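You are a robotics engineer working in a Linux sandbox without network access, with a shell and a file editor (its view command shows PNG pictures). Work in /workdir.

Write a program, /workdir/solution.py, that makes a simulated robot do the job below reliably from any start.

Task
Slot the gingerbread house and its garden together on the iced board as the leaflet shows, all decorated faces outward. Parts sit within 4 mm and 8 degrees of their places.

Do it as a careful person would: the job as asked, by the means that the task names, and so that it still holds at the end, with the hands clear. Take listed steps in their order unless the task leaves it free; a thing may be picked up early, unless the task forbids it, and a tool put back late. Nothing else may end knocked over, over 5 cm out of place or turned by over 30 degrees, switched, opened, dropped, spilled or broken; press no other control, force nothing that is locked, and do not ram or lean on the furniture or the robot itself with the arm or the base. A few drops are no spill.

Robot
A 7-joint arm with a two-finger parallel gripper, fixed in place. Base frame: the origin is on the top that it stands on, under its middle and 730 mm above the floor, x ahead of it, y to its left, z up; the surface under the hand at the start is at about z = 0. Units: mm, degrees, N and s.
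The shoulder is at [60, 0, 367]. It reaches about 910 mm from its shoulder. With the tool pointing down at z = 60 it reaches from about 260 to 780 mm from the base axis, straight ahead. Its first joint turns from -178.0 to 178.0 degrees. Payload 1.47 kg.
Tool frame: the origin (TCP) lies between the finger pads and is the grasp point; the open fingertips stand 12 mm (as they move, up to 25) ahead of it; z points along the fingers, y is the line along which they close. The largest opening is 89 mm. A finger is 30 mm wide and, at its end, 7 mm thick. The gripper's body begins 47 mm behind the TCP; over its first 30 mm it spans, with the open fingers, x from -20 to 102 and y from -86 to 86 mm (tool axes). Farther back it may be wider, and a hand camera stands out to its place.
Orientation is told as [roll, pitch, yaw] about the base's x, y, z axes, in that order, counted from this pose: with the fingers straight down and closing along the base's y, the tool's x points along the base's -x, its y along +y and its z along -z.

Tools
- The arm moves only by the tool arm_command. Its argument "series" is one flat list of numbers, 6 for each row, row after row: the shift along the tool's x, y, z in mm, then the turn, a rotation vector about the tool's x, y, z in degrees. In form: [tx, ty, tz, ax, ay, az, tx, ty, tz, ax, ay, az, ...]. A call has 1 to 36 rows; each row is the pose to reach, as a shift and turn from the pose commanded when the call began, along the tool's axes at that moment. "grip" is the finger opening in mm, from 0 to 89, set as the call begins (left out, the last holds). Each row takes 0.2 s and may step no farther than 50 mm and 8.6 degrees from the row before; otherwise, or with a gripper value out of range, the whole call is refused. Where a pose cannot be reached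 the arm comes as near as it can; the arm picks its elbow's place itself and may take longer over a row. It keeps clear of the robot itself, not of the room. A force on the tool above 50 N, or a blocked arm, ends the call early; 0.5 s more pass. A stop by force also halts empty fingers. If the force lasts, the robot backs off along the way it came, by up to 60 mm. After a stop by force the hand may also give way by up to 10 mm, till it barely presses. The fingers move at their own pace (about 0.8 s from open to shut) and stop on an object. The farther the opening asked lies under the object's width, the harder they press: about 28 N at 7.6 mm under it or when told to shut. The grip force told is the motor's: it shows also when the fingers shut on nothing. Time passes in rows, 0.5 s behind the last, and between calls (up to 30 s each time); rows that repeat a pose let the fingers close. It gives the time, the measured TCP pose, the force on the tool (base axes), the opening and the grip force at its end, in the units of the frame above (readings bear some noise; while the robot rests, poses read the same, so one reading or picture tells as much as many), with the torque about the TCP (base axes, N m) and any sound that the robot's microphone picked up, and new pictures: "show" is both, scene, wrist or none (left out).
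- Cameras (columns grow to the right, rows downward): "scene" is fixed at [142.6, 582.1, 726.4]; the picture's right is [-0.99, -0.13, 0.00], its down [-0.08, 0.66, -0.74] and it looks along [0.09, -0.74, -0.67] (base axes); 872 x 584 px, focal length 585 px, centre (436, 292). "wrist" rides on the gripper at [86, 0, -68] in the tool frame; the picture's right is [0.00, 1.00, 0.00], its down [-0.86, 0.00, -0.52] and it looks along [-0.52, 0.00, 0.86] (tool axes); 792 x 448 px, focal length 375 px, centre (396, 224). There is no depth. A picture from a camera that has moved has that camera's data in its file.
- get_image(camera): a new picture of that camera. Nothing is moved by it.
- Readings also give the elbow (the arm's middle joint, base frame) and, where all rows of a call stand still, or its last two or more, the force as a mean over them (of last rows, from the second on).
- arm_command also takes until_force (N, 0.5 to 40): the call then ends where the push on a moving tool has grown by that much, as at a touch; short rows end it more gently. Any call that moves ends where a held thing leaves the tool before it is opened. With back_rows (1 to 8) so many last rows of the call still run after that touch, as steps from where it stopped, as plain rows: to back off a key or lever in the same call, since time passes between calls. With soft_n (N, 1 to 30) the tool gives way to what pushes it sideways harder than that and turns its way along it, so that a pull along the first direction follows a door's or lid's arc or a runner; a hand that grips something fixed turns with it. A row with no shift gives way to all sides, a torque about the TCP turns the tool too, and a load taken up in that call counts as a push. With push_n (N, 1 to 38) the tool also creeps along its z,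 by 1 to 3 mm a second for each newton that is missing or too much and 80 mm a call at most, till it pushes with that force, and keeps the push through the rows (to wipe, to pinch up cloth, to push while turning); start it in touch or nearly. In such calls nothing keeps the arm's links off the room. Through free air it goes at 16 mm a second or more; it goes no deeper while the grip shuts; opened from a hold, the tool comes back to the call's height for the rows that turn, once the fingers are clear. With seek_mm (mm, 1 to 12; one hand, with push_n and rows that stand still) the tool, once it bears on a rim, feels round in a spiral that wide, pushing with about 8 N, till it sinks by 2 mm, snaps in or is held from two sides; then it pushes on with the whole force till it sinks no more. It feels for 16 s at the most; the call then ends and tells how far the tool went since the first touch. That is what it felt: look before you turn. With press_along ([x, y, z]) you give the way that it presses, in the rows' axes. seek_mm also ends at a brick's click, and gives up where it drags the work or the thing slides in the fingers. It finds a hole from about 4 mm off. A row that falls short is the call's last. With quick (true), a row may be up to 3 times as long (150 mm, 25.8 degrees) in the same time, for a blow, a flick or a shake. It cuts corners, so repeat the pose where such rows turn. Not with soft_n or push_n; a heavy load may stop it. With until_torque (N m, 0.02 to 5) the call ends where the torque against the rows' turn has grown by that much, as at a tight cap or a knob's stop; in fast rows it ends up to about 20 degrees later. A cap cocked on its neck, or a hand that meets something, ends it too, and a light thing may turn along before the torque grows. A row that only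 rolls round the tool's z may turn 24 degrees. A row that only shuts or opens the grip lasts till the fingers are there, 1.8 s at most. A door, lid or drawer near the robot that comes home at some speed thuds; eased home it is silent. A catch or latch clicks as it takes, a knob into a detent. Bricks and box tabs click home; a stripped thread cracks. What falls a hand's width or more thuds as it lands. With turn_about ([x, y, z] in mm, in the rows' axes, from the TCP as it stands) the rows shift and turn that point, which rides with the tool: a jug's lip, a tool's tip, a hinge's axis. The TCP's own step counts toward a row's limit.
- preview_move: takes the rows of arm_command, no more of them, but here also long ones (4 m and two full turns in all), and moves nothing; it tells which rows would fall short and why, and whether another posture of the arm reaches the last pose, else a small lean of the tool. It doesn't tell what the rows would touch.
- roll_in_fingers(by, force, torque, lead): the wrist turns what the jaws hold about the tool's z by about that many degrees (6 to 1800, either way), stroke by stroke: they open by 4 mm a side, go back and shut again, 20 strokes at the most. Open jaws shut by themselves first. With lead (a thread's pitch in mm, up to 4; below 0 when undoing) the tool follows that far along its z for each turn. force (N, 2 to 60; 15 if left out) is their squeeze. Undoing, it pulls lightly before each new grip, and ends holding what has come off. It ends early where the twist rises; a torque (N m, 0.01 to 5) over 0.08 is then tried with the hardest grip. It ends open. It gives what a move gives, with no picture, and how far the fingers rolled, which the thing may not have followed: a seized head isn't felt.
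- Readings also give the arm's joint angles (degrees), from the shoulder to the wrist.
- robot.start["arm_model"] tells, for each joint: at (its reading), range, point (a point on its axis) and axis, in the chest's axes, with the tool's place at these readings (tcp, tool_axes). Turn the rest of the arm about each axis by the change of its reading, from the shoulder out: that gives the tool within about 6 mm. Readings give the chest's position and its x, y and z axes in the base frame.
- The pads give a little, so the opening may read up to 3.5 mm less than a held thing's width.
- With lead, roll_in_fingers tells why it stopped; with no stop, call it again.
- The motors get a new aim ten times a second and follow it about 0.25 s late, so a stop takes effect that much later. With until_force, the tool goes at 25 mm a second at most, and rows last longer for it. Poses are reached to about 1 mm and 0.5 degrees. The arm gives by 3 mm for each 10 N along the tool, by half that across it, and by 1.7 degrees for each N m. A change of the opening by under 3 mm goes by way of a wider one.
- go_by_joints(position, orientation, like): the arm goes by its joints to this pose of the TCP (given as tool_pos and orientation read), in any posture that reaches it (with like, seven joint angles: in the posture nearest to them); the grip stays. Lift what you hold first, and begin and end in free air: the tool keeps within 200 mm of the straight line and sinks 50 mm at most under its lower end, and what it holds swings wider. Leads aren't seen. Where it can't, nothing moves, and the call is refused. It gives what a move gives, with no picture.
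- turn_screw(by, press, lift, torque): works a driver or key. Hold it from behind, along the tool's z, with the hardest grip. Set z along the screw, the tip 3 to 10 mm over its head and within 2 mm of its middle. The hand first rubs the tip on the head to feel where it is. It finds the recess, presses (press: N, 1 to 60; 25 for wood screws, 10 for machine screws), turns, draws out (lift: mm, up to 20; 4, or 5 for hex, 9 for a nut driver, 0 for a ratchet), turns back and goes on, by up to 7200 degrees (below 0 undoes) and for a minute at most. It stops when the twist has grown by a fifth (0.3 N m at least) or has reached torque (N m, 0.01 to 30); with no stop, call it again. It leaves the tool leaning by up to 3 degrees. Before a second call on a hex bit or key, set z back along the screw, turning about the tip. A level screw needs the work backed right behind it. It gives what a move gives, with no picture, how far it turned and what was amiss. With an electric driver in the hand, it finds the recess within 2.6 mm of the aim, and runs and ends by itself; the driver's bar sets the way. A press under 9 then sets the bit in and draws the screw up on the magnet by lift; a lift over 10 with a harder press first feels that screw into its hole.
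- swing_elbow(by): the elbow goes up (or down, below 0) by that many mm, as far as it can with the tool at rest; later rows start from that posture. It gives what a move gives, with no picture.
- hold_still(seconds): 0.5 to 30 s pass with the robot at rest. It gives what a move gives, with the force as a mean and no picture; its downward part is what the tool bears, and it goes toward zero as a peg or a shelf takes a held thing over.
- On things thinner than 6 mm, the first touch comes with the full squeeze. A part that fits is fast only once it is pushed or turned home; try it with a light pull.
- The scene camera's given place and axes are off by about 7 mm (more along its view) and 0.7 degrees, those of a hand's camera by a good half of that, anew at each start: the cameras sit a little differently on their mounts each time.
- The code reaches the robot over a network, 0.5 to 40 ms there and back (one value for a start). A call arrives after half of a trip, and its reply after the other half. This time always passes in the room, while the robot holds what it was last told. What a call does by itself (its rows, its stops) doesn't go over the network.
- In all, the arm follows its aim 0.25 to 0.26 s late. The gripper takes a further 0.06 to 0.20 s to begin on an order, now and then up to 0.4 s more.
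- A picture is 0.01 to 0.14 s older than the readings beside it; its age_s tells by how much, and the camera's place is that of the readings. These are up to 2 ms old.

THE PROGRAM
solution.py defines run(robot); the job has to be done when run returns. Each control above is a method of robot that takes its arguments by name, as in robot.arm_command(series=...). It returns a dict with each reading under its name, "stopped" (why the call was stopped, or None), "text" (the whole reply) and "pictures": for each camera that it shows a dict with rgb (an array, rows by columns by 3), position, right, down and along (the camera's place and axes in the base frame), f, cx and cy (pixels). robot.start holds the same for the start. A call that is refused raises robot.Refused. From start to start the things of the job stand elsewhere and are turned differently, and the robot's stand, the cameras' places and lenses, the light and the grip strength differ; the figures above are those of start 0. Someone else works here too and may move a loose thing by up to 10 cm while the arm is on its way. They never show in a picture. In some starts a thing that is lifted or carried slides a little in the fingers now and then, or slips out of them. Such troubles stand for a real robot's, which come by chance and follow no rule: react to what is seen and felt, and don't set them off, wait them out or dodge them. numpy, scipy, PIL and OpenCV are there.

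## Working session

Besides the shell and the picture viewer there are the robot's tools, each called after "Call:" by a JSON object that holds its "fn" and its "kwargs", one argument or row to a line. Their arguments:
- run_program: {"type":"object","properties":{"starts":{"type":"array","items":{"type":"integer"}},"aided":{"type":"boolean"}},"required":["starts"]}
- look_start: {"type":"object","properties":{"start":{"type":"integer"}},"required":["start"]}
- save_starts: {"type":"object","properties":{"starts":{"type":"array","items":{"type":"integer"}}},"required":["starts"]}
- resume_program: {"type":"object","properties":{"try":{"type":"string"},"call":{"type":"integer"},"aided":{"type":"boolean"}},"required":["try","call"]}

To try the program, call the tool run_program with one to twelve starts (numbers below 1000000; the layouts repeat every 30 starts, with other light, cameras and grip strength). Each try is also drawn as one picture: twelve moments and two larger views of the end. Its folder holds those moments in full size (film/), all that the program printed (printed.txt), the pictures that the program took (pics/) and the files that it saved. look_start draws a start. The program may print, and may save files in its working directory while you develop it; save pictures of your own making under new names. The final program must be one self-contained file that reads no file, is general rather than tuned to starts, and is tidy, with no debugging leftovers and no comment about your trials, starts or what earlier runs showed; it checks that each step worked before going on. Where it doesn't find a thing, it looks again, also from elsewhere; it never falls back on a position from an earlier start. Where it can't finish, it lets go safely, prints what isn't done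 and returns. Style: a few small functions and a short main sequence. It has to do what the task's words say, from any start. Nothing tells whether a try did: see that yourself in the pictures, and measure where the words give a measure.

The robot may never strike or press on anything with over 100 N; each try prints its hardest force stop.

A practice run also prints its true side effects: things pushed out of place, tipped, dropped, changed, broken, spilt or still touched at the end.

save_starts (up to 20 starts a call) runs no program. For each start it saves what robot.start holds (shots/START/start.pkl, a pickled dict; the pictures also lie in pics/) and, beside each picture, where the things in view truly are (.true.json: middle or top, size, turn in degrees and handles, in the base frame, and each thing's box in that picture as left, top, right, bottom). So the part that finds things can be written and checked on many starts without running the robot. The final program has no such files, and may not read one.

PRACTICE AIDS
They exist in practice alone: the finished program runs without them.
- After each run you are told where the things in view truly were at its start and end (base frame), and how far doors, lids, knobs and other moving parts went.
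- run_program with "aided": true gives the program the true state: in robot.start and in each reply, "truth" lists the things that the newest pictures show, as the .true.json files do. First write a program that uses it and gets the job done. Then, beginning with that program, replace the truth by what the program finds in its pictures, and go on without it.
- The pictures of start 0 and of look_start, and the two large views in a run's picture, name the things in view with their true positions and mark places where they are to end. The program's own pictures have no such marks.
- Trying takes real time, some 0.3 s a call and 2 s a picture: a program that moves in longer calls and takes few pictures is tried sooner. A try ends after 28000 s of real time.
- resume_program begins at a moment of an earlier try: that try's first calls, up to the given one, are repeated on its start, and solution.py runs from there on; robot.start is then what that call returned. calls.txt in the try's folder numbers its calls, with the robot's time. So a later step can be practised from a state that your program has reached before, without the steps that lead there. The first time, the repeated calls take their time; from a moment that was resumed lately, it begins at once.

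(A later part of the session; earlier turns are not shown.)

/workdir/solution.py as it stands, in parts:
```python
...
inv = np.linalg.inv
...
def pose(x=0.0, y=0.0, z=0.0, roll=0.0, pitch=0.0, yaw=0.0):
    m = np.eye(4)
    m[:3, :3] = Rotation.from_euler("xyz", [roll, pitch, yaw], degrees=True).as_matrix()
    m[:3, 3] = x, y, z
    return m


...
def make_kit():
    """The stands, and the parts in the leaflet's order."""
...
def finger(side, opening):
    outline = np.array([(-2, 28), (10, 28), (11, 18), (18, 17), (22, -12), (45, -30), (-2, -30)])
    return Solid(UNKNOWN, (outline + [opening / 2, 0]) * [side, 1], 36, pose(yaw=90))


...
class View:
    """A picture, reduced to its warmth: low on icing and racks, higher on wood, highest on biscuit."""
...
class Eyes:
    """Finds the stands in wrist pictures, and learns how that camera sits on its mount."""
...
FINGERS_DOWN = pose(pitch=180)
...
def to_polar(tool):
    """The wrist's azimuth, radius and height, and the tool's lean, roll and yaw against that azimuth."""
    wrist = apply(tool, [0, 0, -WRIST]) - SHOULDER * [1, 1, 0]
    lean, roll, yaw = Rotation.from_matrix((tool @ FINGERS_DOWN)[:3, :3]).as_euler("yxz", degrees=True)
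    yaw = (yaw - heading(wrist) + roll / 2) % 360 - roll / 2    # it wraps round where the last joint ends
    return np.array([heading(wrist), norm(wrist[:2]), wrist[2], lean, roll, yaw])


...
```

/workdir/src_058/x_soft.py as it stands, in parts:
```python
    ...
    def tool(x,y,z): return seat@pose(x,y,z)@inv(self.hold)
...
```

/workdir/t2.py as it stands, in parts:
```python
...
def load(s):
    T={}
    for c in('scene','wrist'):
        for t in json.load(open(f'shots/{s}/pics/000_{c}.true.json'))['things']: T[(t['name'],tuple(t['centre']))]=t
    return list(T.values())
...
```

Call:
{"fn": "run_program", "kwargs": {
  "starts": [282,283,284,285,286,287,288,289,290,291,292,293]
}}

```text
start 282: the program ran to its end; ended at 1399 s after 1054 calls; force stops 0; side effects: none; picture: runs/058_start282/film.png
truly, at the start (base frame, mm): iced board middle [267.0, 221.0, 10.0], turned -89.0 degrees; ridge biscuit middle [342.0, -138.0, 36.0], turned -110.0 degrees; door gable middle [235.0, 546.0, 63.0], turned -88.0 degrees; window gable middle [274.0, 548.0, 63.0], turned -88.0 degrees; chimney biscuit middle [177.0, -168.0, 36.0], turned -110.0 degrees; gingerbread man middle [281.0, -25.0, 44.0], turned -110.0 degrees; snowman biscuit middle [252.0, -105.0, 45.0], turned -110.0 degrees; wall biscuit middle [79.0, 541.0, 43.0], turned -88.0 degrees; roof biscuit middle [157.0, 543.0, 56.0], turned -88.0 degrees; forked tree biscuit middle [223.0, -185.0, 47.0], turned -110.0 degrees; pointed tree biscuit middle [326.0, -41.0, 51.0], turned -110.0 degrees; fence biscuit middle [236.0, -9.0, 30.0], turned -110.0 degrees; wall biscuit middle [118.0, 542.0, 43.0], turned -88.0 degrees; roof biscuit middle [196.0, 545.0, 56.0], turned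 -88.0 degrees; forked tree biscuit middle [268.0, -201.0, 47.0], turned -110.0 degrees; pointed tree biscuit middle [297.0, -121.0, 51.0], turned -110.0 degrees
truly, at the end (base frame, mm): iced board middle [279.0, 221.0, 10.0], turned -85.0 degrees; ridge biscuit middle [309.0, 223.0, 137.0], turned 5.0 degrees; door gable middle [264.0, 219.0, 76.0], turned -85.0 degrees; window gable middle [353.0, 227.0, 76.0], turned 95.0 degrees; chimney biscuit middle [309.0, 223.0, 165.0], turned -85.0 degrees; gingerbread man middle [193.0, 256.0, 46.0], turned -85.0 degrees; snowman biscuit middle [199.0, 172.0, 47.0], turned -85.0 degrees; roof biscuit middle [305.0, 267.0, 100.0], turned -175.0 degrees; forked tree biscuit middle [319.0, 102.0, 48.0], turned -85.0 degrees; pointed tree biscuit middle [298.0, 346.0, 64.0], turned 5.0 degrees; fence biscuit middle [187.0, 329.0, 31.0], turned 95.0 degrees; wall biscuit middle [312.0, 179.0, 44.0], turned 5.0 degrees; roof biscuit middle [312.0, 179.0, 100.0], turned 5.0 degrees; forked tree biscuit middle [298.0, 346.0, 48.0], turned -85.0 degrees; pointed tree biscuit middle [318.0, 102.0, 64.0], turned 5.0 degrees; fence biscuit middle [207.0, 100.0, 31.0], turned -85.0 degrees
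Trying again: the arm did not get over the small rack
Trying again: the fingers met something above the right fence

start 283: the program ran to its end; ended at 1633 s after 1372 calls; force stops 0; side effects: none; picture: runs/058_start283/film.png
truly, at the start (base frame, mm): iced board middle [500.0, 93.0, 10.0], turned -135.0 degrees; ridge biscuit middle [313.0, -160.0, 36.0], turned -110.0 degrees; door gable middle [717.0, 332.0, 63.0], turned -116.0 degrees; window gable middle [752.0, 315.0, 63.0], turned -116.0 degrees; chimney biscuit middle [148.0, -189.0, 36.0], turned -110.0 degrees; gingerbread man middle [253.0, -47.0, 44.0], turned -110.0 degrees; snowman biscuit middle [223.0, -126.0, 45.0], turned -110.0 degrees; wall biscuit middle [576.0, 400.0, 43.0], turned -116.0 degrees; roof biscuit middle [647.0, 366.0, 56.0], turned -116.0 degrees; forked tree biscuit middle [193.0, -206.0, 47.0], turned -110.0 degrees; pointed tree biscuit middle [298.0, -63.0, 51.0], turned -110.0 degrees; fence biscuit middle [208.0, -30.0, 30.0], turned -110.0 degrees; wall biscuit middle [611.0, 383.0, 43.0], turned -116.0 degrees; roof biscuit middle [682.0, 349.0, 56.0], turned -116.0 degrees; forked tree biscuit middle [238.0, -223.0, 47.0], turned -110.0 degrees; pointed tree biscuit middle [268.0, -143.0, 51.0], turned -110.0 degrees
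truly, at the end (base frame, mm): iced board middle [500.0, 93.0, 10.0], turned -135.0 degrees; ridge biscuit middle [521.0, 71.0, 137.0], turned -45.0 degrees; door gable middle [489.0, 103.0, 76.0], turned -135.0 degrees; window gable middle [552.0, 40.0, 76.0], turned 45.0 degrees; chimney biscuit middle [520.0, 71.0, 165.0], turned -134.0 degrees; gingerbread man middle [471.0, 181.0, 46.0], turned -135.0 degrees; snowman biscuit middle [412.0, 121.0, 47.0], turned -135.0 degrees; wall biscuit middle [553.0, 104.0, 44.0], turned 135.0 degrees; roof biscuit middle [552.0, 103.0, 100.0], turned 135.0 degrees; forked tree biscuit middle [435.0, -14.0, 48.0], turned -135.0 degrees; pointed tree biscuit middle [607.0, 159.0, 64.0], turned -45.0 degrees; fence biscuit middle [523.0, 232.0, 31.0], turned -135.0 degrees; wall biscuit middle [489.0, 40.0, 44.0], turned -45.0 degrees; roof biscuit middle [489.0, 40.0, 100.0], turned -45.0 degrees; forked tree biscuit middle [607.0, 158.0, 48.0], turned -134.0 degrees; pointed tree biscuit middle [436.0, -14.0, 64.0], turned -45.0 degrees

start 284: the program ran to its end; ended at 1375 s after 1034 calls; force stops 0; side effects: none; picture: runs/058_start284/film.png
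truly, at the start (base frame, mm): iced board middle [241.0, 220.0, 10.0], turned -91.0 degrees; ridge biscuit middle [395.0, -92.0, 36.0], turned -90.0 degrees; door gable middle [386.0, 526.0, 63.0], turned -98.0 degrees; window gable middle [425.0, 520.0, 63.0], turned -98.0 degrees; chimney biscuit middle [250.0, -176.0, 36.0], turned -90.0 degrees; gingerbread man middle [299.0, -7.0, 44.0], turned -90.0 degrees; snowman biscuit middle [299.0, -92.0, 45.0], turned -90.0 degrees; wall biscuit middle [232.0, 548.0, 43.0], turned -98.0 degrees; roof biscuit middle [309.0, 537.0, 56.0], turned -98.0 degrees; forked tree biscuit middle [298.0, -177.0, 47.0], turned -90.0 degrees; pointed tree biscuit middle [347.0, -7.0, 51.0], turned -90.0 degrees; fence biscuit middle [251.0, -6.0, 30.0], turned -90.0 degrees; wall biscuit middle [270.0, 542.0, 43.0], turned -98.0 degrees; roof biscuit middle [347.0, 531.0, 56.0], turned -98.0 degrees; forked tree biscuit middle [346.0, -177.0, 47.0], turned -90.0 degrees; pointed tree biscuit middle [347.0, -92.0, 51.0], turned -90.0 degrees
truly, at the end (base frame, mm): iced board middle [276.0, 222.0, 10.0], turned -82.0 degrees; ridge biscuit middle [305.0, 226.0, 137.0], turned 8.0 degrees; door gable middle [261.0, 220.0, 76.0], turned -82.0 degrees; window gable middle [349.0, 231.0, 76.0], turned 97.0 degrees; chimney biscuit middle [305.0, 226.0, 165.0], turned -83.0 degrees; gingerbread man middle [189.0, 253.0, 46.0], turned -82.0 degrees; snowman biscuit middle [200.0, 170.0, 47.0], turned -82.0 degrees; wall biscuit middle [299.0, 270.0, 44.0], turned -172.0 degrees; roof biscuit middle [300.0, 270.0, 100.0], turned -173.0 degrees; forked tree biscuit middle [322.0, 105.0, 48.0], turned -82.0 degrees; pointed tree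 biscuit middle [290.0, 346.0, 64.0], turned 8.0 degrees; fence biscuit middle [179.0, 325.0, 31.0], turned 97.0 degrees; wall biscuit middle [311.0, 181.0, 44.0], turned 8.0 degrees; roof biscuit middle [311.0, 182.0, 100.0], turned 7.0 degrees; forked tree biscuit middle [290.0, 347.0, 48.0], turned -82.0 degrees; pointed tree biscuit middle [322.0, 105.0, 64.0], turned 7.0 degrees

start 285: the program ran to its end; ended at 1765 s after 1453 calls; force stops 0; side effects: none; picture: runs/058_start285/film.png
truly, at the start (base frame, mm): iced board middle [297.0, 142.0, 10.0], turned -86.0 degrees; ridge biscuit middle [278.0, -229.0, 36.0], turned -102.0 degrees; door gable middle [283.0, 438.0, 63.0], turned -86.0 degrees; window gable middle [322.0, 441.0, 63.0], turned -86.0 degrees; chimney biscuit middle [120.0, -283.0, 36.0], turned -102.0 degrees; gingerbread man middle [201.0, -126.0, 44.0], turned -102.0 degrees; snowman biscuit middle [184.0, -210.0, 45.0], turned -102.0 degrees; wall biscuit middle [127.0, 426.0, 43.0], turned -86.0 degrees; roof biscuit middle [205.0, 432.0, 56.0], turned -86.0 degrees; forked tree biscuit middle [167.0, -293.0, 47.0], turned -102.0 degrees; pointed tree biscuit middle [248.0, -136.0, 51.0], turned -102.0 degrees; fence biscuit middle [154.0, -117.0, 30.0], turned -102.0 degrees; wall biscuit middle [166.0, 429.0, 43.0], turned -86.0 degrees; roof biscuit middle [244.0, 435.0, 56.0], turned -86.0 degrees; forked tree biscuit middle [214.0, -303.0, 47.0], turned -102.0 degrees; pointed tree biscuit middle [231.0, -219.0, 51.0], turned -102.0 degrees
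truly, at the end (base frame, mm): iced board middle [297.0, 142.0, 10.0], turned -86.0 degrees; ridge biscuit middle [327.0, 144.0, 137.0], turned 4.0 degrees; door gable middle [282.0, 141.0, 76.0], turned -87.0 degrees; window gable middle [372.0, 146.0, 76.0], turned 93.0 degrees; chimney biscuit middle [327.0, 143.0, 165.0], turned -87.0 degrees; gingerbread man middle [212.0, 179.0, 46.0], turned -86.0 degrees; snowman biscuit middle [218.0, 95.0, 47.0], turned -86.0 degrees; roof biscuit middle [325.0, 188.0, 100.0], turned -177.0 degrees; forked tree biscuit middle [334.0, 22.0, 48.0], turned -86.0 degrees; pointed tree biscuit middle [320.0, 265.0, 64.0], turned 3.0 degrees; fence biscuit middle [208.0, 252.0, 31.0], turned -86.0 degrees; wall biscuit middle [329.0, 99.0, 44.0], turned 3.0 degrees; roof biscuit middle [329.0, 99.0, 100.0], turned 3.0 degrees; forked tree biscuit middle [320.0, 265.0, 48.0], turned -86.0 degrees; pointed tree biscuit middle [334.0, 22.0, 64.0], turned 4.0 degrees; fence biscuit middle [222.0, 22.0, 31.0], turned -86.0 degrees

start 286: the program ran to its end; ended at 804 s after 623 calls; force stops 0; side effects: none; picture: runs/058_start286/film.png
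truly, at the start (base frame, mm): iced board middle [292.0, 47.0, 10.0], turned -88.0 degrees; ridge biscuit middle [230.0, -322.0, 36.0], turned -104.0 degrees; door gable middle [249.0, 325.0, 63.0], turned -95.0 degrees; window gable middle [288.0, 322.0, 63.0], turned -95.0 degrees; chimney biscuit middle [70.0, -371.0, 36.0], turned -104.0 degrees; gingerbread man middle [157.0, -217.0, 44.0], turned -104.0 degrees; snowman biscuit middle [137.0, -299.0, 45.0], turned -104.0 degrees; roof biscuit middle [172.0, 332.0, 56.0], turned -95.0 degrees; forked tree biscuit middle [117.0, -382.0, 47.0], turned -104.0 degrees; pointed tree biscuit middle [204.0, -228.0, 51.0], turned -104.0 degrees; fence biscuit middle [110.0, -205.0, 30.0], turned -104.0 degrees; roof biscuit middle [211.0, 328.0, 56.0], turned -95.0 degrees; forked tree biscuit middle [163.0, -393.0, 47.0], turned -104.0 degrees; pointed tree biscuit middle [183.0, -311.0, 51.0], turned -104.0 degrees; fence biscuit middle [90.0, -288.0, 30.0], turned -104.0 degrees; gingerbread house leaflet middle [560.0, -52.0, 133.0], turned -89.0 degrees
truly, at the end (base frame, mm): iced board middle [292.0, 47.0, 10.0], turned -88.0 degrees; ridge biscuit middle [323.0, 48.0, 137.0], turned 1.0 degrees; door gable middle [278.0, 46.0, 76.0], turned -88.0 degrees; window gable middle [368.0, 49.0, 76.0], turned 92.0 degrees; chimney biscuit middle [70.0, -371.0, 36.0], turned -104.0 degrees; gingerbread man middle [157.0, -217.0, 44.0], turned -104.0 degrees; snowman biscuit middle [137.0, -299.0, 45.0], turned -104.0 degrees; wall biscuit middle [321.0, 93.0, 44.0], turned -178.0 degrees; roof biscuit middle [211.0, 331.0, 62.0], turned 85.0 degrees; forked tree biscuit middle [117.0, -382.0, 47.0], turned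 -104.0 degrees; pointed tree biscuit middle [204.0, -228.0, 51.0], turned -104.0 degrees; fence biscuit middle [110.0, -205.0, 30.0], turned -104.0 degrees; wall biscuit middle [324.0, 3.0, 44.0], turned 2.0 degrees; roof biscuit middle [324.0, 3.0, 100.0], turned 2.0 degrees; forked tree biscuit middle [163.0, -393.0, 47.0], turned -104.0 degrees; pointed tree biscuit middle [183.0, -311.0, 51.0], turned -104.0 degrees
Trying again: the left roof has slipped out of the fingers
Trying again: the fingers get no hold of the left roof
Not finished: the fingers get no hold of the left roof.
Not done: the left roof
Not done: the chimney
Not done: the left forked tree
Not done: the right forked tree
Not done: the left pointed tree
Not done: the right pointed tree
Not done: the left fence
Not done: the right fence
Not done: the gingerbread man
Not done: the snowman

start 287: the program ran to its end; ended at 1515 s after 1121 calls; force stops 0; side effects: none; picture: runs/058_start287/film.png
truly, at the start (base frame, mm): iced board middle [405.0, 73.0, 10.0], turned -139.0 degrees; ridge biscuit middle [287.0, -291.0, 36.0], turned -119.0 degrees; door gable middle [689.0, 231.0, 63.0], turned -135.0 degrees; window gable middle [717.0, 204.0, 63.0], turned -135.0 degrees; chimney biscuit middle [120.0, -295.0, 36.0], turned -119.0 degrees; gingerbread man middle [245.0, -170.0, 44.0], turned -119.0 degrees; snowman biscuit middle [203.0, -244.0, 45.0], turned -119.0 degrees; wall biscuit middle [579.0, 342.0, 43.0], turned -135.0 degrees; roof biscuit middle [634.0, 287.0, 56.0], turned -135.0 degrees; forked tree biscuit middle [162.0, -318.0, 47.0], turned -119.0 degrees; pointed tree biscuit middle [287.0, -193.0, 51.0], turned -119.0 degrees; fence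 biscuit middle [203.0, -146.0, 30.0], turned -119.0 degrees; wall biscuit middle [607.0, 314.0, 43.0], turned -135.0 degrees; roof biscuit middle [662.0, 259.0, 56.0], turned -135.0 degrees; forked tree biscuit middle [204.0, -342.0, 47.0], turned -119.0 degrees; pointed tree biscuit middle [245.0, -268.0, 51.0], turned -119.0 degrees
truly, at the end (base frame, mm): iced board middle [405.0, 73.0, 10.0], turned -139.0 degrees; ridge biscuit middle [424.0, 49.0, 137.0], turned -50.0 degrees; door gable middle [395.0, 84.0, 76.0], turned -139.0 degrees; window gable middle [453.0, 15.0, 76.0], turned 41.0 degrees; chimney biscuit middle [425.0, 49.0, 165.0], turned -139.0 degrees; gingerbread man middle [383.0, 162.0, 46.0], turned -139.0 degrees; snowman biscuit middle [320.0, 107.0, 47.0], turned -139.0 degrees; wall biscuit middle [458.0, 80.0, 44.0], turned 130.0 degrees; roof biscuit middle [458.0, 79.0, 100.0], turned 130.0 degrees; forked tree biscuit middle [333.0, -30.0, 48.0], turned -139.0 degrees; pointed tree biscuit middle [516.0, 129.0, 64.0], turned -49.0 degrees; fence biscuit middle [438.0, 211.0, 31.0], turned -139.0 degrees; wall biscuit middle [390.0, 21.0, 44.0], turned -50.0 degrees; roof biscuit middle [390.0, 21.0, 100.0], turned -50.0 degrees; forked tree biscuit middle [517.0, 129.0, 48.0], turned -139.0 degrees; pointed tree biscuit middle [333.0, -30.0, 64.0], turned -49.0 degrees

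start 288: the program ran to its end; ended at 1282 s after 945 calls; force stops 0; side effects: none; picture: runs/058_start288/film.png
truly, at the start (base frame, mm): iced board middle [260.0, -50.0, 10.0], turned -94.0 degrees; ridge biscuit middle [355.0, -387.0, 36.0], turned -69.0 degrees; door gable middle [376.0, 246.0, 63.0], turned -85.0 degrees; window gable middle [415.0, 250.0, 63.0], turned -85.0 degrees; chimney biscuit middle [251.0, -518.0, 36.0], turned -69.0 degrees; gingerbread man middle [236.0, -342.0, 44.0], turned -69.0 degrees; snowman biscuit middle [266.0, -421.0, 45.0], turned -69.0 degrees; wall biscuit middle [220.0, 233.0, 43.0], turned -85.0 degrees; roof biscuit middle [298.0, 239.0, 56.0], turned -85.0 degrees; forked tree biscuit middle [296.0, -500.0, 47.0], turned -69.0 degrees; pointed tree biscuit middle [280.0, -325.0, 51.0], turned -69.0 degrees; fence biscuit middle [191.0, -359.0, 30.0], turned -69.0 degrees; wall biscuit middle [259.0, 236.0, 43.0], turned -85.0 degrees; roof biscuit middle [337.0, 243.0, 56.0], turned -85.0 degrees; forked tree biscuit middle [341.0, -483.0, 47.0], turned -69.0 degrees; pointed tree biscuit middle [311.0, -404.0, 51.0], turned -69.0 degrees
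truly, at the end (base frame, mm): iced board middle [272.0, -52.0, 10.0], turned -98.0 degrees; ridge biscuit middle [302.0, -56.0, 137.0], turned -7.0 degrees; door gable middle [257.0, -50.0, 76.0], turned -97.0 degrees; window gable middle [346.0, -61.0, 76.0], turned 83.0 degrees; chimney biscuit middle [302.0, -55.0, 165.0], turned -97.0 degrees; gingerbread man middle [197.0, 1.0, 46.0], turned -98.0 degrees; snowman biscuit middle [185.0, -82.0, 47.0], turned -98.0 degrees; wall biscuit middle [307.0, -11.0, 44.0], turned 172.0 degrees; roof biscuit middle [307.0, -11.0, 100.0], turned 173.0 degrees; forked tree biscuit middle [286.0, -176.0, 48.0], turned -98.0 degrees; pointed tree biscuit middle [319.0, 65.0, 64.0], turned -8.0 degrees; fence biscuit middle [206.0, 73.0, 31.0], turned -98.0 degrees; roof biscuit middle [297.0, -99.0, 100.0], turned -7.0 degrees; forked tree biscuit middle [319.0, 65.0, 48.0], turned 82.0 degrees; pointed tree biscuit middle [286.0, -177.0, 64.0], turned -8.0 degrees; fence biscuit middle [175.0, -155.0, 31.0], turned 82.0 degrees

start 289: the program ran to its end; ended at 1522 s after 1132 calls; force stops 0; side effects: none; picture: runs/058_start289/film.png
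truly, at the start (base frame, mm): iced board middle [312.0, 243.0, 10.0], turned -87.0 degrees; ridge biscuit middle [342.0, -93.0, 36.0], turned -94.0 degrees; door gable middle [289.0, 549.0, 63.0], turned -90.0 degrees; window gable middle [328.0, 549.0, 63.0], turned -90.0 degrees; chimney biscuit middle [192.0, -167.0, 36.0], turned -94.0 degrees; gingerbread man middle [252.0, -1.0, 44.0], turned -94.0 degrees; snowman biscuit middle [246.0, -86.0, 45.0], turned -94.0 degrees; wall biscuit middle [133.0, 548.0, 43.0], turned -90.0 degrees; roof biscuit middle [211.0, 549.0, 56.0], turned -90.0 degrees; forked tree biscuit middle [240.0, -171.0, 47.0], turned -94.0 degrees; pointed tree biscuit middle [300.0, -5.0, 51.0], turned -94.0 degrees; fence biscuit middle [204.0, 2.0, 30.0], turned -94.0 degrees; wall biscuit middle [172.0, 549.0, 43.0], turned -90.0 degrees; roof biscuit middle [250.0, 549.0, 56.0], turned -90.0 degrees; forked tree biscuit middle [288.0, -174.0, 47.0], turned -94.0 degrees; pointed tree biscuit middle [294.0, -89.0, 51.0], turned -94.0 degrees
truly, at the end (base frame, mm): iced board middle [312.0, 243.0, 10.0], turned -87.0 degrees; ridge biscuit middle [341.0, 244.0, 137.0], turned 3.0 degrees; door gable middle [296.0, 241.0, 76.0], turned -87.0 degrees; window gable middle [387.0, 246.0, 76.0], turned 93.0 degrees; chimney biscuit middle [342.0, 243.0, 165.0], turned -86.0 degrees; gingerbread man middle [227.0, 280.0, 46.0], turned -87.0 degrees; snowman biscuit middle [232.0, 197.0, 47.0], turned -87.0 degrees; wall biscuit middle [339.0, 289.0, 44.0], turned -177.0 degrees; roof biscuit middle [339.0, 288.0, 100.0], turned -177.0 degrees; forked tree biscuit middle [348.0, 122.0, 48.0], turned -87.0 degrees; pointed tree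 biscuit middle [335.0, 366.0, 64.0], turned 3.0 degrees; fence biscuit middle [224.0, 354.0, 31.0], turned -87.0 degrees; wall biscuit middle [344.0, 199.0, 44.0], turned 3.0 degrees; roof biscuit middle [344.0, 199.0, 100.0], turned 3.0 degrees; forked tree biscuit middle [335.0, 366.0, 48.0], turned -87.0 degrees; pointed tree biscuit middle [347.0, 122.0, 64.0], turned 3.0 degrees

start 290: the program ran to its end; ended at 1935 s after 1430 calls; force stops 0; side effects: none; picture: runs/058_start290/film.png
truly, at the start (base frame, mm): iced board middle [253.0, 230.0, 10.0], turned -84.0 degrees; ridge biscuit middle [359.0, -170.0, 36.0], turned -120.0 degrees; door gable middle [262.0, 520.0, 63.0], turned -90.0 degrees; window gable middle [301.0, 520.0, 63.0], turned -90.0 degrees; chimney biscuit middle [192.0, -172.0, 36.0], turned -120.0 degrees; gingerbread man middle [318.0, -49.0, 44.0], turned -120.0 degrees; snowman biscuit middle [276.0, -122.0, 45.0], turned -120.0 degrees; wall biscuit middle [106.0, 520.0, 43.0], turned -90.0 degrees; roof biscuit middle [184.0, 520.0, 56.0], turned -90.0 degrees; forked tree biscuit middle [233.0, -196.0, 47.0], turned -120.0 degrees; pointed tree biscuit middle [360.0, -73.0, 51.0], turned -120.0 degrees; fence biscuit middle [277.0, -25.0, 30.0], turned -120.0 degrees; wall biscuit middle [145.0, 520.0, 43.0], turned -90.0 degrees; roof biscuit middle [223.0, 520.0, 56.0], turned -90.0 degrees; forked tree biscuit middle [275.0, -220.0, 47.0], turned -120.0 degrees; pointed tree biscuit middle [317.0, -146.0, 51.0], turned -120.0 degrees
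truly, at the end (base frame, mm): iced board middle [276.0, 233.0, 10.0], turned -82.0 degrees; ridge biscuit middle [306.0, 237.0, 137.0], turned 8.0 degrees; door gable middle [261.0, 231.0, 76.0], turned -82.0 degrees; window gable middle [350.0, 243.0, 76.0], turned 98.0 degrees; chimney biscuit middle [305.0, 237.0, 165.0], turned -82.0 degrees; gingerbread man middle [188.0, 263.0, 46.0], turned -82.0 degrees; snowman biscuit middle [200.0, 180.0, 47.0], turned -82.0 degrees; wall biscuit middle [299.0, 282.0, 44.0], turned -172.0 degrees; roof biscuit middle [299.0, 281.0, 100.0], turned -172.0 degrees; forked tree biscuit middle [322.0, 117.0, 48.0], turned -82.0 degrees; pointed tree biscuit middle [288.0, 359.0, 64.0], turned 8.0 degrees; fence biscuit middle [178.0, 336.0, 31.0], turned -82.0 degrees; wall biscuit middle [311.0, 192.0, 44.0], turned 8.0 degrees; roof biscuit middle [311.0, 193.0, 100.0], turned 8.0 degrees; forked tree biscuit middle [288.0, 359.0, 48.0], turned -82.0 degrees; pointed tree biscuit middle [322.0, 117.0, 64.0], turned 8.0 degrees

start 291: the program ran to its end; ended at 1327 s after 997 calls; force stops 0; side effects: none; picture: runs/058_start291/film.png
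truly, at the start (base frame, mm): iced board middle [263.0, -123.0, 10.0], turned -86.0 degrees; ridge biscuit middle [380.0, -481.0, 36.0], turned -92.0 degrees; door gable middle [398.0, 158.0, 63.0], turned -94.0 degrees; window gable middle [437.0, 155.0, 63.0], turned -94.0 degrees; chimney biscuit middle [232.0, -560.0, 36.0], turned -92.0 degrees; gingerbread man middle [287.0, -392.0, 44.0], turned -92.0 degrees; snowman biscuit middle [284.0, -477.0, 45.0], turned -92.0 degrees; wall biscuit middle [243.0, 170.0, 43.0], turned -94.0 degrees; roof biscuit middle [321.0, 164.0, 56.0], turned -94.0 degrees; forked tree biscuit middle [280.0, -562.0, 47.0], turned -92.0 degrees; pointed tree biscuit middle [335.0, -394.0, 51.0], turned -92.0 degrees; fence biscuit middle [239.0, -390.0, 30.0], turned -92.0 degrees; wall biscuit middle [282.0, 167.0, 43.0], turned -94.0 degrees; roof biscuit middle [359.0, 161.0, 56.0], turned -94.0 degrees; forked tree biscuit middle [328.0, -564.0, 47.0], turned -92.0 degrees; pointed tree biscuit middle [332.0, -479.0, 51.0], turned -92.0 degrees
truly, at the end (base frame, mm): iced board middle [283.0, -123.0, 10.0], turned -92.0 degrees; ridge biscuit middle [312.0, -124.0, 137.0], turned -1.0 degrees; door gable middle [267.0, -123.0, 76.0], turned -92.0 degrees; window gable middle [357.0, -125.0, 76.0], turned 88.0 degrees; chimney biscuit middle [313.0, -124.0, 165.0], turned -92.0 degrees; gingerbread man middle [202.0, -78.0, 46.0], turned -92.0 degrees; snowman biscuit middle [199.0, -162.0, 47.0], turned -92.0 degrees; wall biscuit middle [314.0, -79.0, 44.0], turned 178.0 degrees; roof biscuit middle [314.0, -80.0, 100.0], turned 178.0 degrees; forked tree biscuit middle [308.0, -245.0, 48.0], turned -92.0 degrees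; pointed tree biscuit middle [317.0, -2.0, 64.0], turned -2.0 degrees; fence biscuit middle [206.0, -4.0, 31.0], turned -92.0 degrees; wall biscuit middle [310.0, -169.0, 44.0], turned -2.0 degrees; roof biscuit middle [311.0, -168.0, 100.0], turned -2.0 degrees; forked tree biscuit middle [317.0, -2.0, 48.0], turned -92.0 degrees; pointed tree biscuit middle [308.0, -245.0, 64.0], turned -2.0 degrees

start 292: the program ran to its end; ended at 1756 s after 1431 calls; force stops 0; side effects: none; picture: runs/058_start292/film.png
truly, at the start (base frame, mm): iced board middle [268.0, 123.0, 10.0], turned -88.0 degrees; ridge biscuit middle [284.0, -205.0, 36.0], turned -74.0 degrees; door gable middle [309.0, 418.0, 63.0], turned -105.0 degrees; window gable middle [347.0, 408.0, 63.0], turned -105.0 degrees; chimney biscuit middle [169.0, -327.0, 36.0], turned -74.0 degrees; gingerbread man middle [168.0, -151.0, 44.0], turned -74.0 degrees; snowman biscuit middle [191.0, -232.0, 45.0], turned -74.0 degrees; roof biscuit middle [234.0, 438.0, 56.0], turned -105.0 degrees; forked tree biscuit middle [215.0, -314.0, 47.0], turned -74.0 degrees; pointed tree biscuit middle [214.0, -137.0, 51.0], turned -74.0 degrees; fence biscuit middle [122.0, -164.0, 30.0], turned -74.0 degrees; roof biscuit middle [272.0, 428.0, 56.0], turned -105.0 degrees; forked tree biscuit middle [261.0, -300.0, 47.0], turned -74.0 degrees; pointed tree biscuit middle [237.0, -219.0, 51.0], turned -74.0 degrees; fence biscuit middle [145.0, -245.0, 30.0], turned -74.0 degrees; gingerbread house leaflet middle [517.0, 56.0, 133.0], turned -87.0 degrees
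truly, at the end (base frame, mm): iced board middle [289.0, 123.0, 10.0], turned -90.0 degrees; ridge biscuit middle [319.0, 123.0, 137.0], turned 0.0 degrees; door gable middle [274.0, 123.0, 76.0], turned -90.0 degrees; window gable middle [364.0, 124.0, 76.0], turned 90.0 degrees; chimney biscuit middle [319.0, 124.0, 165.0], turned -90.0 degrees; gingerbread man middle [208.0, 166.0, 46.0], turned -90.0 degrees; snowman biscuit middle [207.0, 82.0, 47.0], turned -90.0 degrees; wall biscuit middle [319.0, 168.0, 44.0], turned 180.0 degrees; roof biscuit middle [319.0, 168.0, 100.0], turned -180.0 degrees; forked tree biscuit middle [319.0, 1.0, 48.0], turned -90.0 degrees; pointed tree biscuit middle [320.0, 246.0, 64.0], turned 0.0 degrees; fence biscuit middle [208.0, 239.0, 31.0], turned 90.0 degrees; roof biscuit middle [319.0, 79.0, 100.0], turned 0.0 degrees; forked tree biscuit middle [320.0, 245.0, 48.0], turned 90.0 degrees; pointed tree biscuit middle [319.0, 1.0, 64.0], turned 0.0 degrees; fence biscuit middle [206.0, 9.0, 31.0], turned -90.0 degrees
Trying again: the arm did not get down to the board

start 293: the program ran to its end; ended at 1809 s after 1533 calls; force stops 0; side effects: none; picture: runs/058_start293/film.png
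truly, at the start (base frame, mm): iced board middle [270.0, -68.0, 10.0], turned -96.0 degrees; ridge biscuit middle [306.0, -407.0, 36.0], turned -98.0 degrees; door gable middle [401.0, 239.0, 63.0], turned -86.0 degrees; window gable middle [440.0, 241.0, 63.0], turned -86.0 degrees; chimney biscuit middle [152.0, -472.0, 36.0], turned -98.0 degrees; gingerbread man middle [223.0, -310.0, 44.0], turned -98.0 degrees; snowman biscuit middle [211.0, -394.0, 45.0], turned -98.0 degrees; wall biscuit middle [245.0, 229.0, 43.0], turned -86.0 degrees; roof biscuit middle [323.0, 234.0, 56.0], turned -86.0 degrees; forked tree biscuit middle [200.0, -478.0, 47.0], turned -98.0 degrees; pointed tree biscuit middle [270.0, -316.0, 51.0], turned -98.0 degrees; fence biscuit middle [175.0, -303.0, 30.0], turned -98.0 degrees; wall biscuit middle [284.0, 231.0, 43.0], turned -86.0 degrees; roof biscuit middle [362.0, 236.0, 56.0], turned -86.0 degrees; forked tree biscuit middle [247.0, -484.0, 47.0], turned -98.0 degrees; pointed tree biscuit middle [259.0, -400.0, 51.0], turned -98.0 degrees
truly, at the end (base frame, mm): iced board middle [270.0, -68.0, 10.0], turned -96.0 degrees; ridge biscuit middle [301.0, -73.0, 137.0], turned -7.0 degrees; door gable middle [256.0, -68.0, 76.0], turned -97.0 degrees; window gable middle [345.0, -78.0, 76.0], turned 83.0 degrees; chimney biscuit middle [152.0, -472.0, 36.0], turned -98.0 degrees; gingerbread man middle [223.0, -310.0, 44.0], turned -98.0 degrees; snowman biscuit middle [211.0, -394.0, 45.0], turned -98.0 degrees; wall biscuit middle [305.0, -27.0, 44.0], turned 174.0 degrees; roof biscuit middle [331.0, 230.0, 56.0], turned -88.0 degrees; forked tree biscuit middle [200.0, -478.0, 47.0], turned -98.0 degrees; pointed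 tree biscuit middle [270.0, -316.0, 51.0], turned -98.0 degrees; fence biscuit middle [175.0, -303.0, 30.0], turned -98.0 degrees; wall biscuit middle [295.0, -117.0, 44.0], turned -6.0 degrees; roof biscuit middle [295.0, -117.0, 100.0], turned -6.0 degrees; forked tree biscuit middle [247.0, -484.0, 47.0], turned -98.0 degrees; pointed tree biscuit middle [259.0, -400.0, 51.0], turned -98.0 degrees
Trying again: the left roof does not go in
Not finished: the left roof has had to be set down.
Not done: the left roof
Not done: the chimney
Not done: the left forked tree
Not done: the right forked tree
Not done: the left pointed tree
Not done: the right pointed tree
Not done: the left fence
Not done: the right fence
Not done: the gingerbread man
Not done: the snowman
```

```bash
cd /workdir; cat > t83.py <<'E'
import sys,glob,os,cv2,numpy as np
def sh(run,n,out):
    fs=sorted(glob.glob(f'runs/{run}/pics/*_wrist.png'),key=lambda f:int(os.path.basename(f).split('_')[0]))[-n:]
    ims=[]
    for f in fs:
        im=cv2.resize(np.clip(cv2.imread(f)*1.4,0,255).astype('u1'),None,fx=.6,fy=.6); cv2.putText(im,os.path.basename(f)[:-10],(5,22),0,.8,(0,255,255),2); ims.append(im)
    cv2.imwrite(out,np.vstack([np.hstack(ims[i:i+4]) for i in range(0,n,4)]))
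sh('058_start286',12,'v/a.png'); sh('058_start293',20,'v/b.png')
E
python3 t83.py; ls -l --time-style=full-iso runs/058_*/printed.txt | cut -c42-52,68-; ls runs/058_start286/film runs/058_start293/film | paste -sd' '
```

```text
0:08:38.256ns/058_start282/printed.txt
9:50:22.761ns/058_start283/printed.txt
9:50:49.218ns/058_start284/printed.txt
9:50:20.509ns/058_start285/printed.txt
0:02:26.168ns/058_start286/printed.txt
9:50:20.081ns/058_start287/printed.txt
9:50:49.559ns/058_start288/printed.txt
9:50:50.826ns/058_start289/printed.txt
9:51:09.192ns/058_start290/printed.txt
9:51:09.852ns/058_start291/printed.txt
0:11:48.409ns/058_start292/printed.txt
0:18:34.844ns/058_start293/printed.txt
runs/058_start286/film: 00_0s.png 01_38s.png 02_65s.png 03_99s.png 04_140s.png 05_198s.png 06_252s.png 07_352s.png 08_483s.png 09_632s.png 10_705s.png 11_804s.png  runs/058_start293/film: 00_0s.png 01_53s.png 02_99s.png 03_159s.png 04_254s.png 05_397s.png 06_648s.png 07_801s.png 08_984s.png 09_1210s.png 10_1487s.png 11_1809s.png
```

View /workdir/v/a.png

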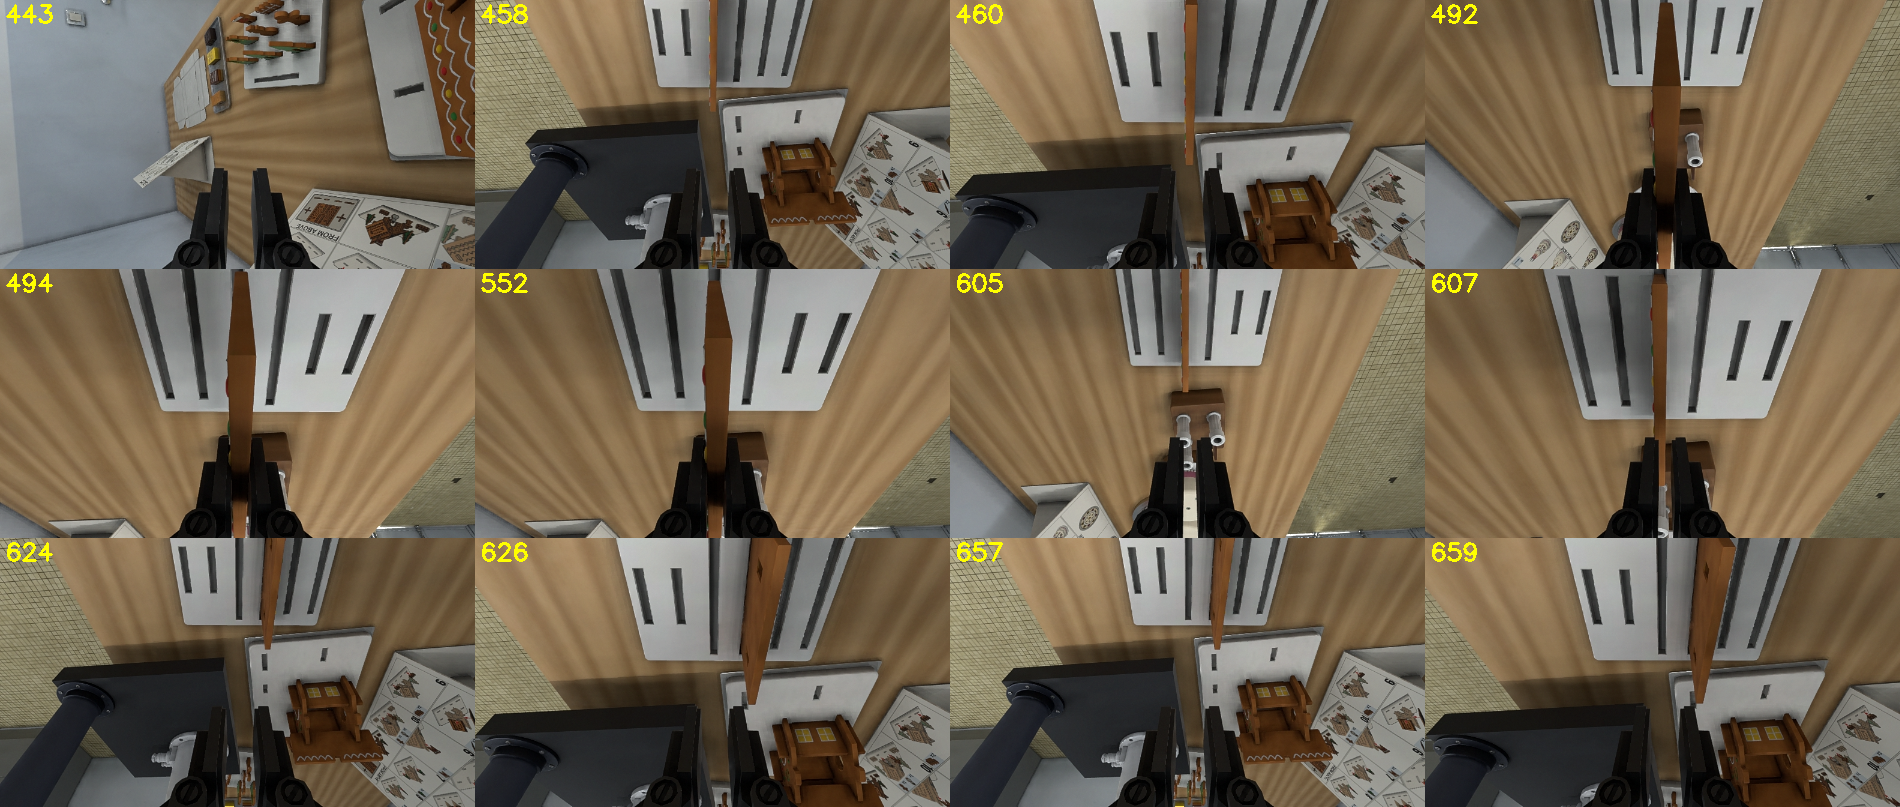

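View /workdir/v/b.png

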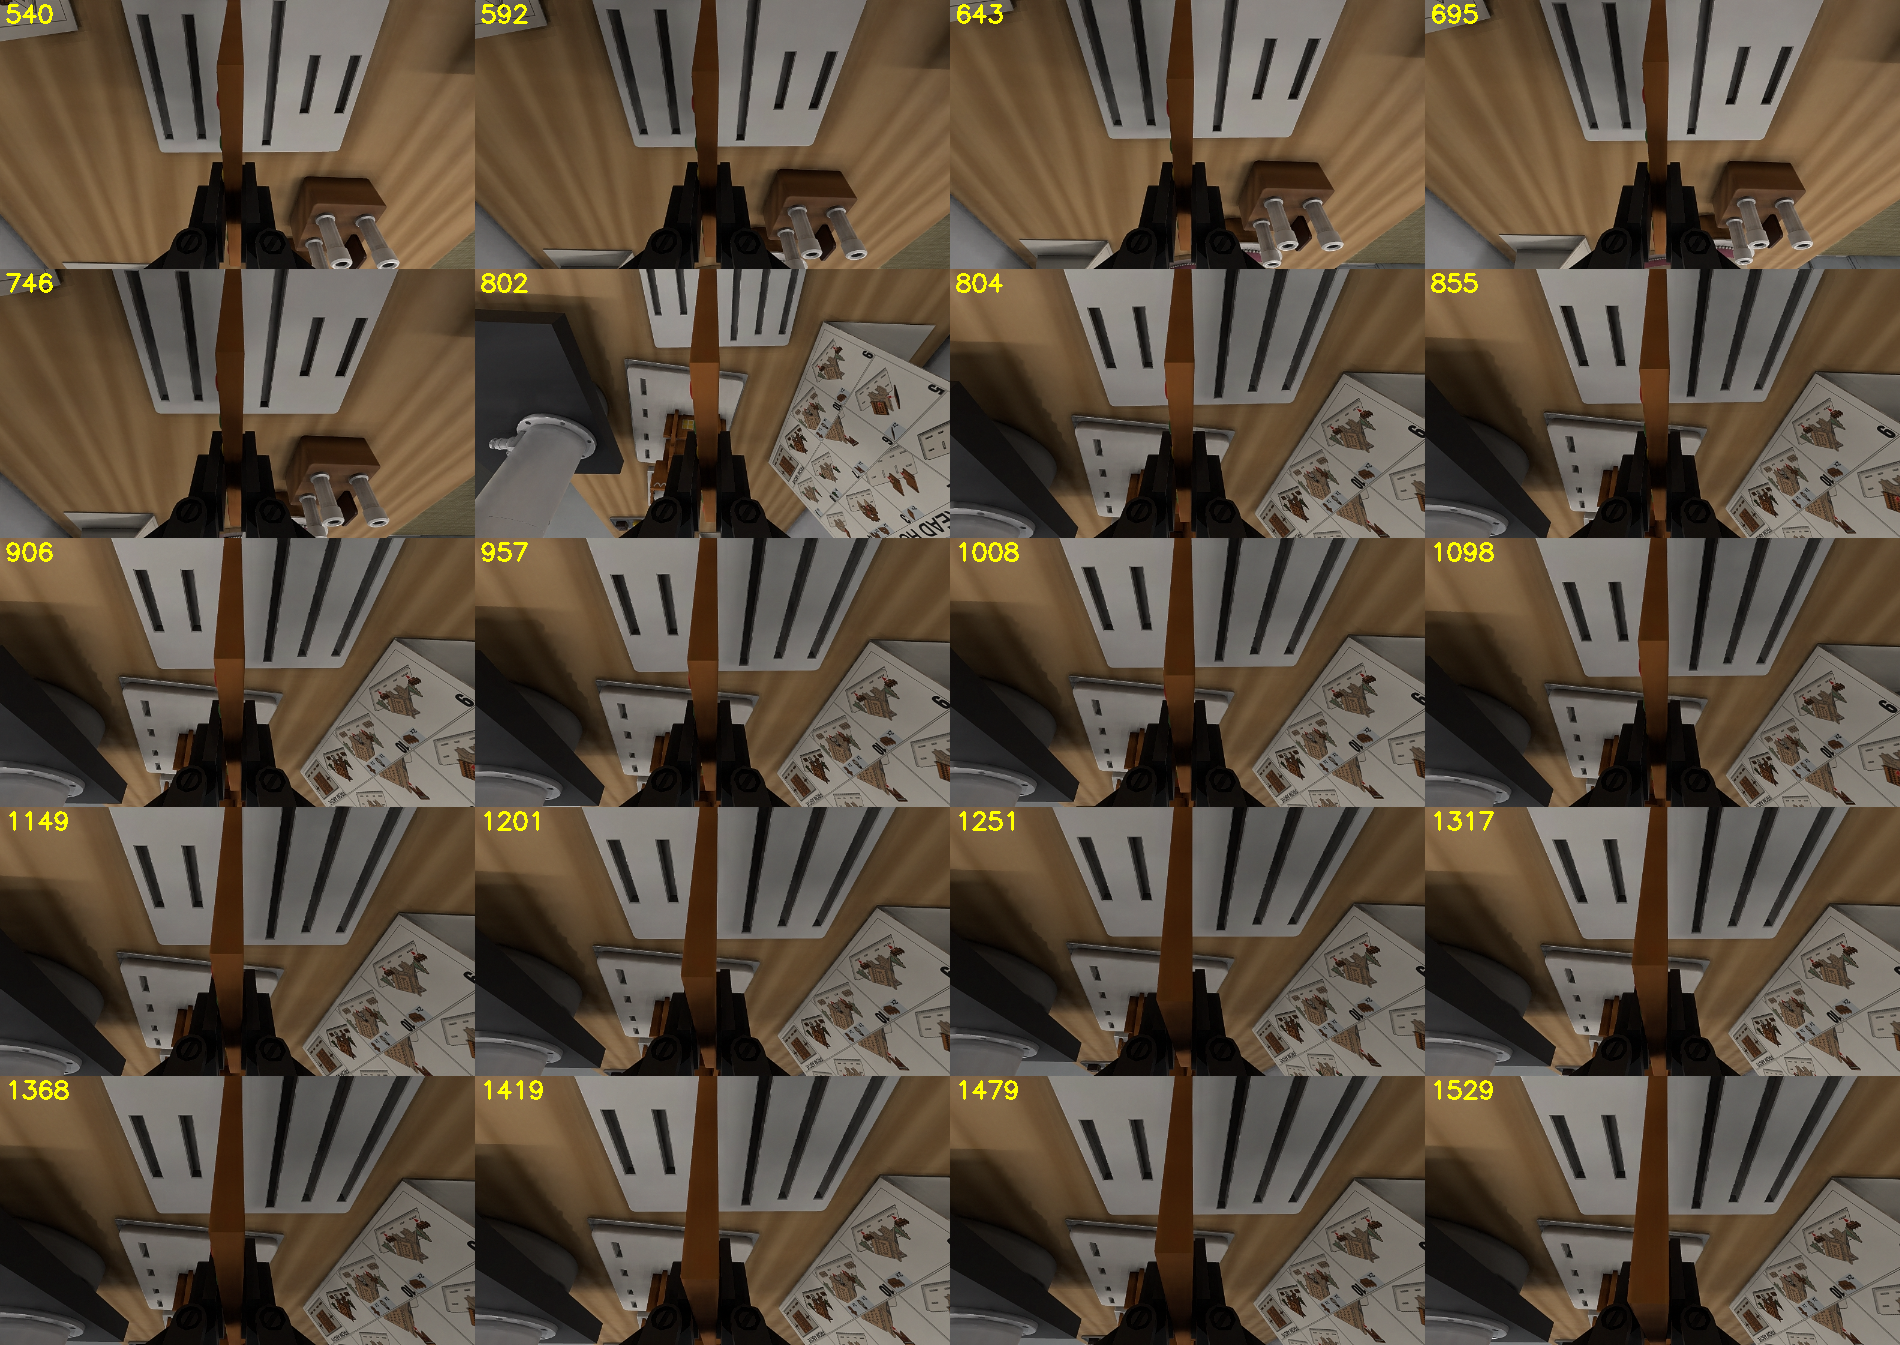

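```bash
cd /workdir && cat > t84.py <<'E'
import pickle,numpy as np,json,cv2,glob,os
S=pickle.load(open('feels.pkl','rb'))
rows=[]
for run,name,lean,fe in S:
    if 'roof' in name and fe[0,3]==24:
        for a,c,r,n in fe:
            rows.append((a,c,r))
            if r>11: break
        if len(fe)>3: print(run,name,lean,' '.join('%.1f/%.1f:%d'%tuple(f[:3]) for f in fe[:7]))
rows=np.array(rows)
for lo,hi in ((-3,-1.2),(-1.2,-.6),(-.6,0),(0,.6),(.6,1.2),(1.2,3)):
    r=rows[(rows[:,0]>=lo)&(rows[:,0]<hi),2]; print(lo,hi,'rim',(r<=11).sum(),'mid',((r>11)&(r<19)).sum(),'in',(r>=19).sum())
from solution import *
np.set_printoptions(precision=1,suppress=True)
stands,parts=make_kit(); eyes=Eyes(stands,parts)
for run,lo,hi in (('058_start293',400,1010),('058_start286',490,560)):
  for f in sorted(glob.glob(f'runs/{run}/pics/*_wrist.png'),key=lambda f:int(os.path.basename(f).split('_')[0])):
    k=int(os.path.basename(f).split('_')[0])
    if not lo<k<hi: continue
    j=json.load(open(f[:-4]+'.json')); j['rgb']=cv2.imread(f)[...,::-1]
    v=View(j,[]); M=np.eye(4); M[:3]=np.transpose([[0,1,0],[-.856,0,-.517],[-.517,0,.856],[86,0,-68]]); tool=v.camera@inv(M)
    v.fingers=[(finger(s,8),tool,-np.inf) for s in (-1,1)]
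    hold=inv(pose(z=80)@pose(z=25)@FINGERS_DOWN)
    print(run[4:],k,tool[:3,3],to_polar(tool)[3:5])
E
python3 t84.py
```

```text
036_start82 left roof -10.0 0.0/0.0:6 -0.5/0.3:6 0.1/-0.7:15 -0.4/-0.3:14 0.2/-1.3:14 0.8/-0.0:14 -1.2/-0.8:14
045_start220 left roof -0.0 0.2/0.2:5 -0.6/-0.4:14 -0.7/0.3:13 -2.4/-0.8:14 -1.9/0.6:14 -0.1/0.7:14 1.8/-0.6:14
053_start28 right roof -10.0 0.5/0.3:6 -1.0/-0.2:7 0.5/-0.7:13 -0.8/-1.1:14 1.1/0.1:14 0.1/-0.0:14 0.7/-0.7:14
-3 -1.2 rim 0 mid 0 in 2
-1.2 -0.6 rim 1 mid 1 in 1
-0.6 0 rim 2 mid 0 in 12
0 0.6 rim 7 mid 2 in 43
0.6 1.2 rim 1 mid 0 in 2
1.2 3 rim 0 mid 0 in 0
start293 413 [323.3 232.6 310.2] [-0.1  0.1]
start293 415 [323.4 233.2 209.4] [-0.1  0.1]
start293 431 [362.6 234.2 309.1] [ 0.  -0.2]
start293 433 [361.7 232.5 171.7] [ 0.  -0.2]
start293 488 [361.8 235.  172.5] [-0.2 -0.1]
start293 540 [362.1 234.2 171. ] [-4.5  1.1]
start293 592 [361.7 228.3 171. ] [-8.1  1.2]
start293 643 [362.3 234.2 169. ] [-10.6   1.3]
start293 695 [362.2 223.7 168.3] [-12.4   1.1]
start293 746 [360.8 229.4 164.5] [-10.3   1.4]
start293 802 [320.9 238.  310. ] [-12.9   1.3]
start293 804 [321.2 237.5 167.2] [-12.9   1.4]
start293 855 [322.2 240.5 166.9] [-14.3   1.5]
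start293 906 [322.5 240.2 165. ] [-16.2   1. ]
start293 957 [322.3 242.7 163.5] [-16.   1.]
start293 1008 [323.1 238.5 162.1] [-17.1   0.9]
start286 492 [210.4 325.7 309.3] [-9.9  0.1]
start286 494 [208.4 324.2 169.1] [-10.2   0.1]
start286 552 [210.5 324.6 170.6] [-10.    0.2]
```

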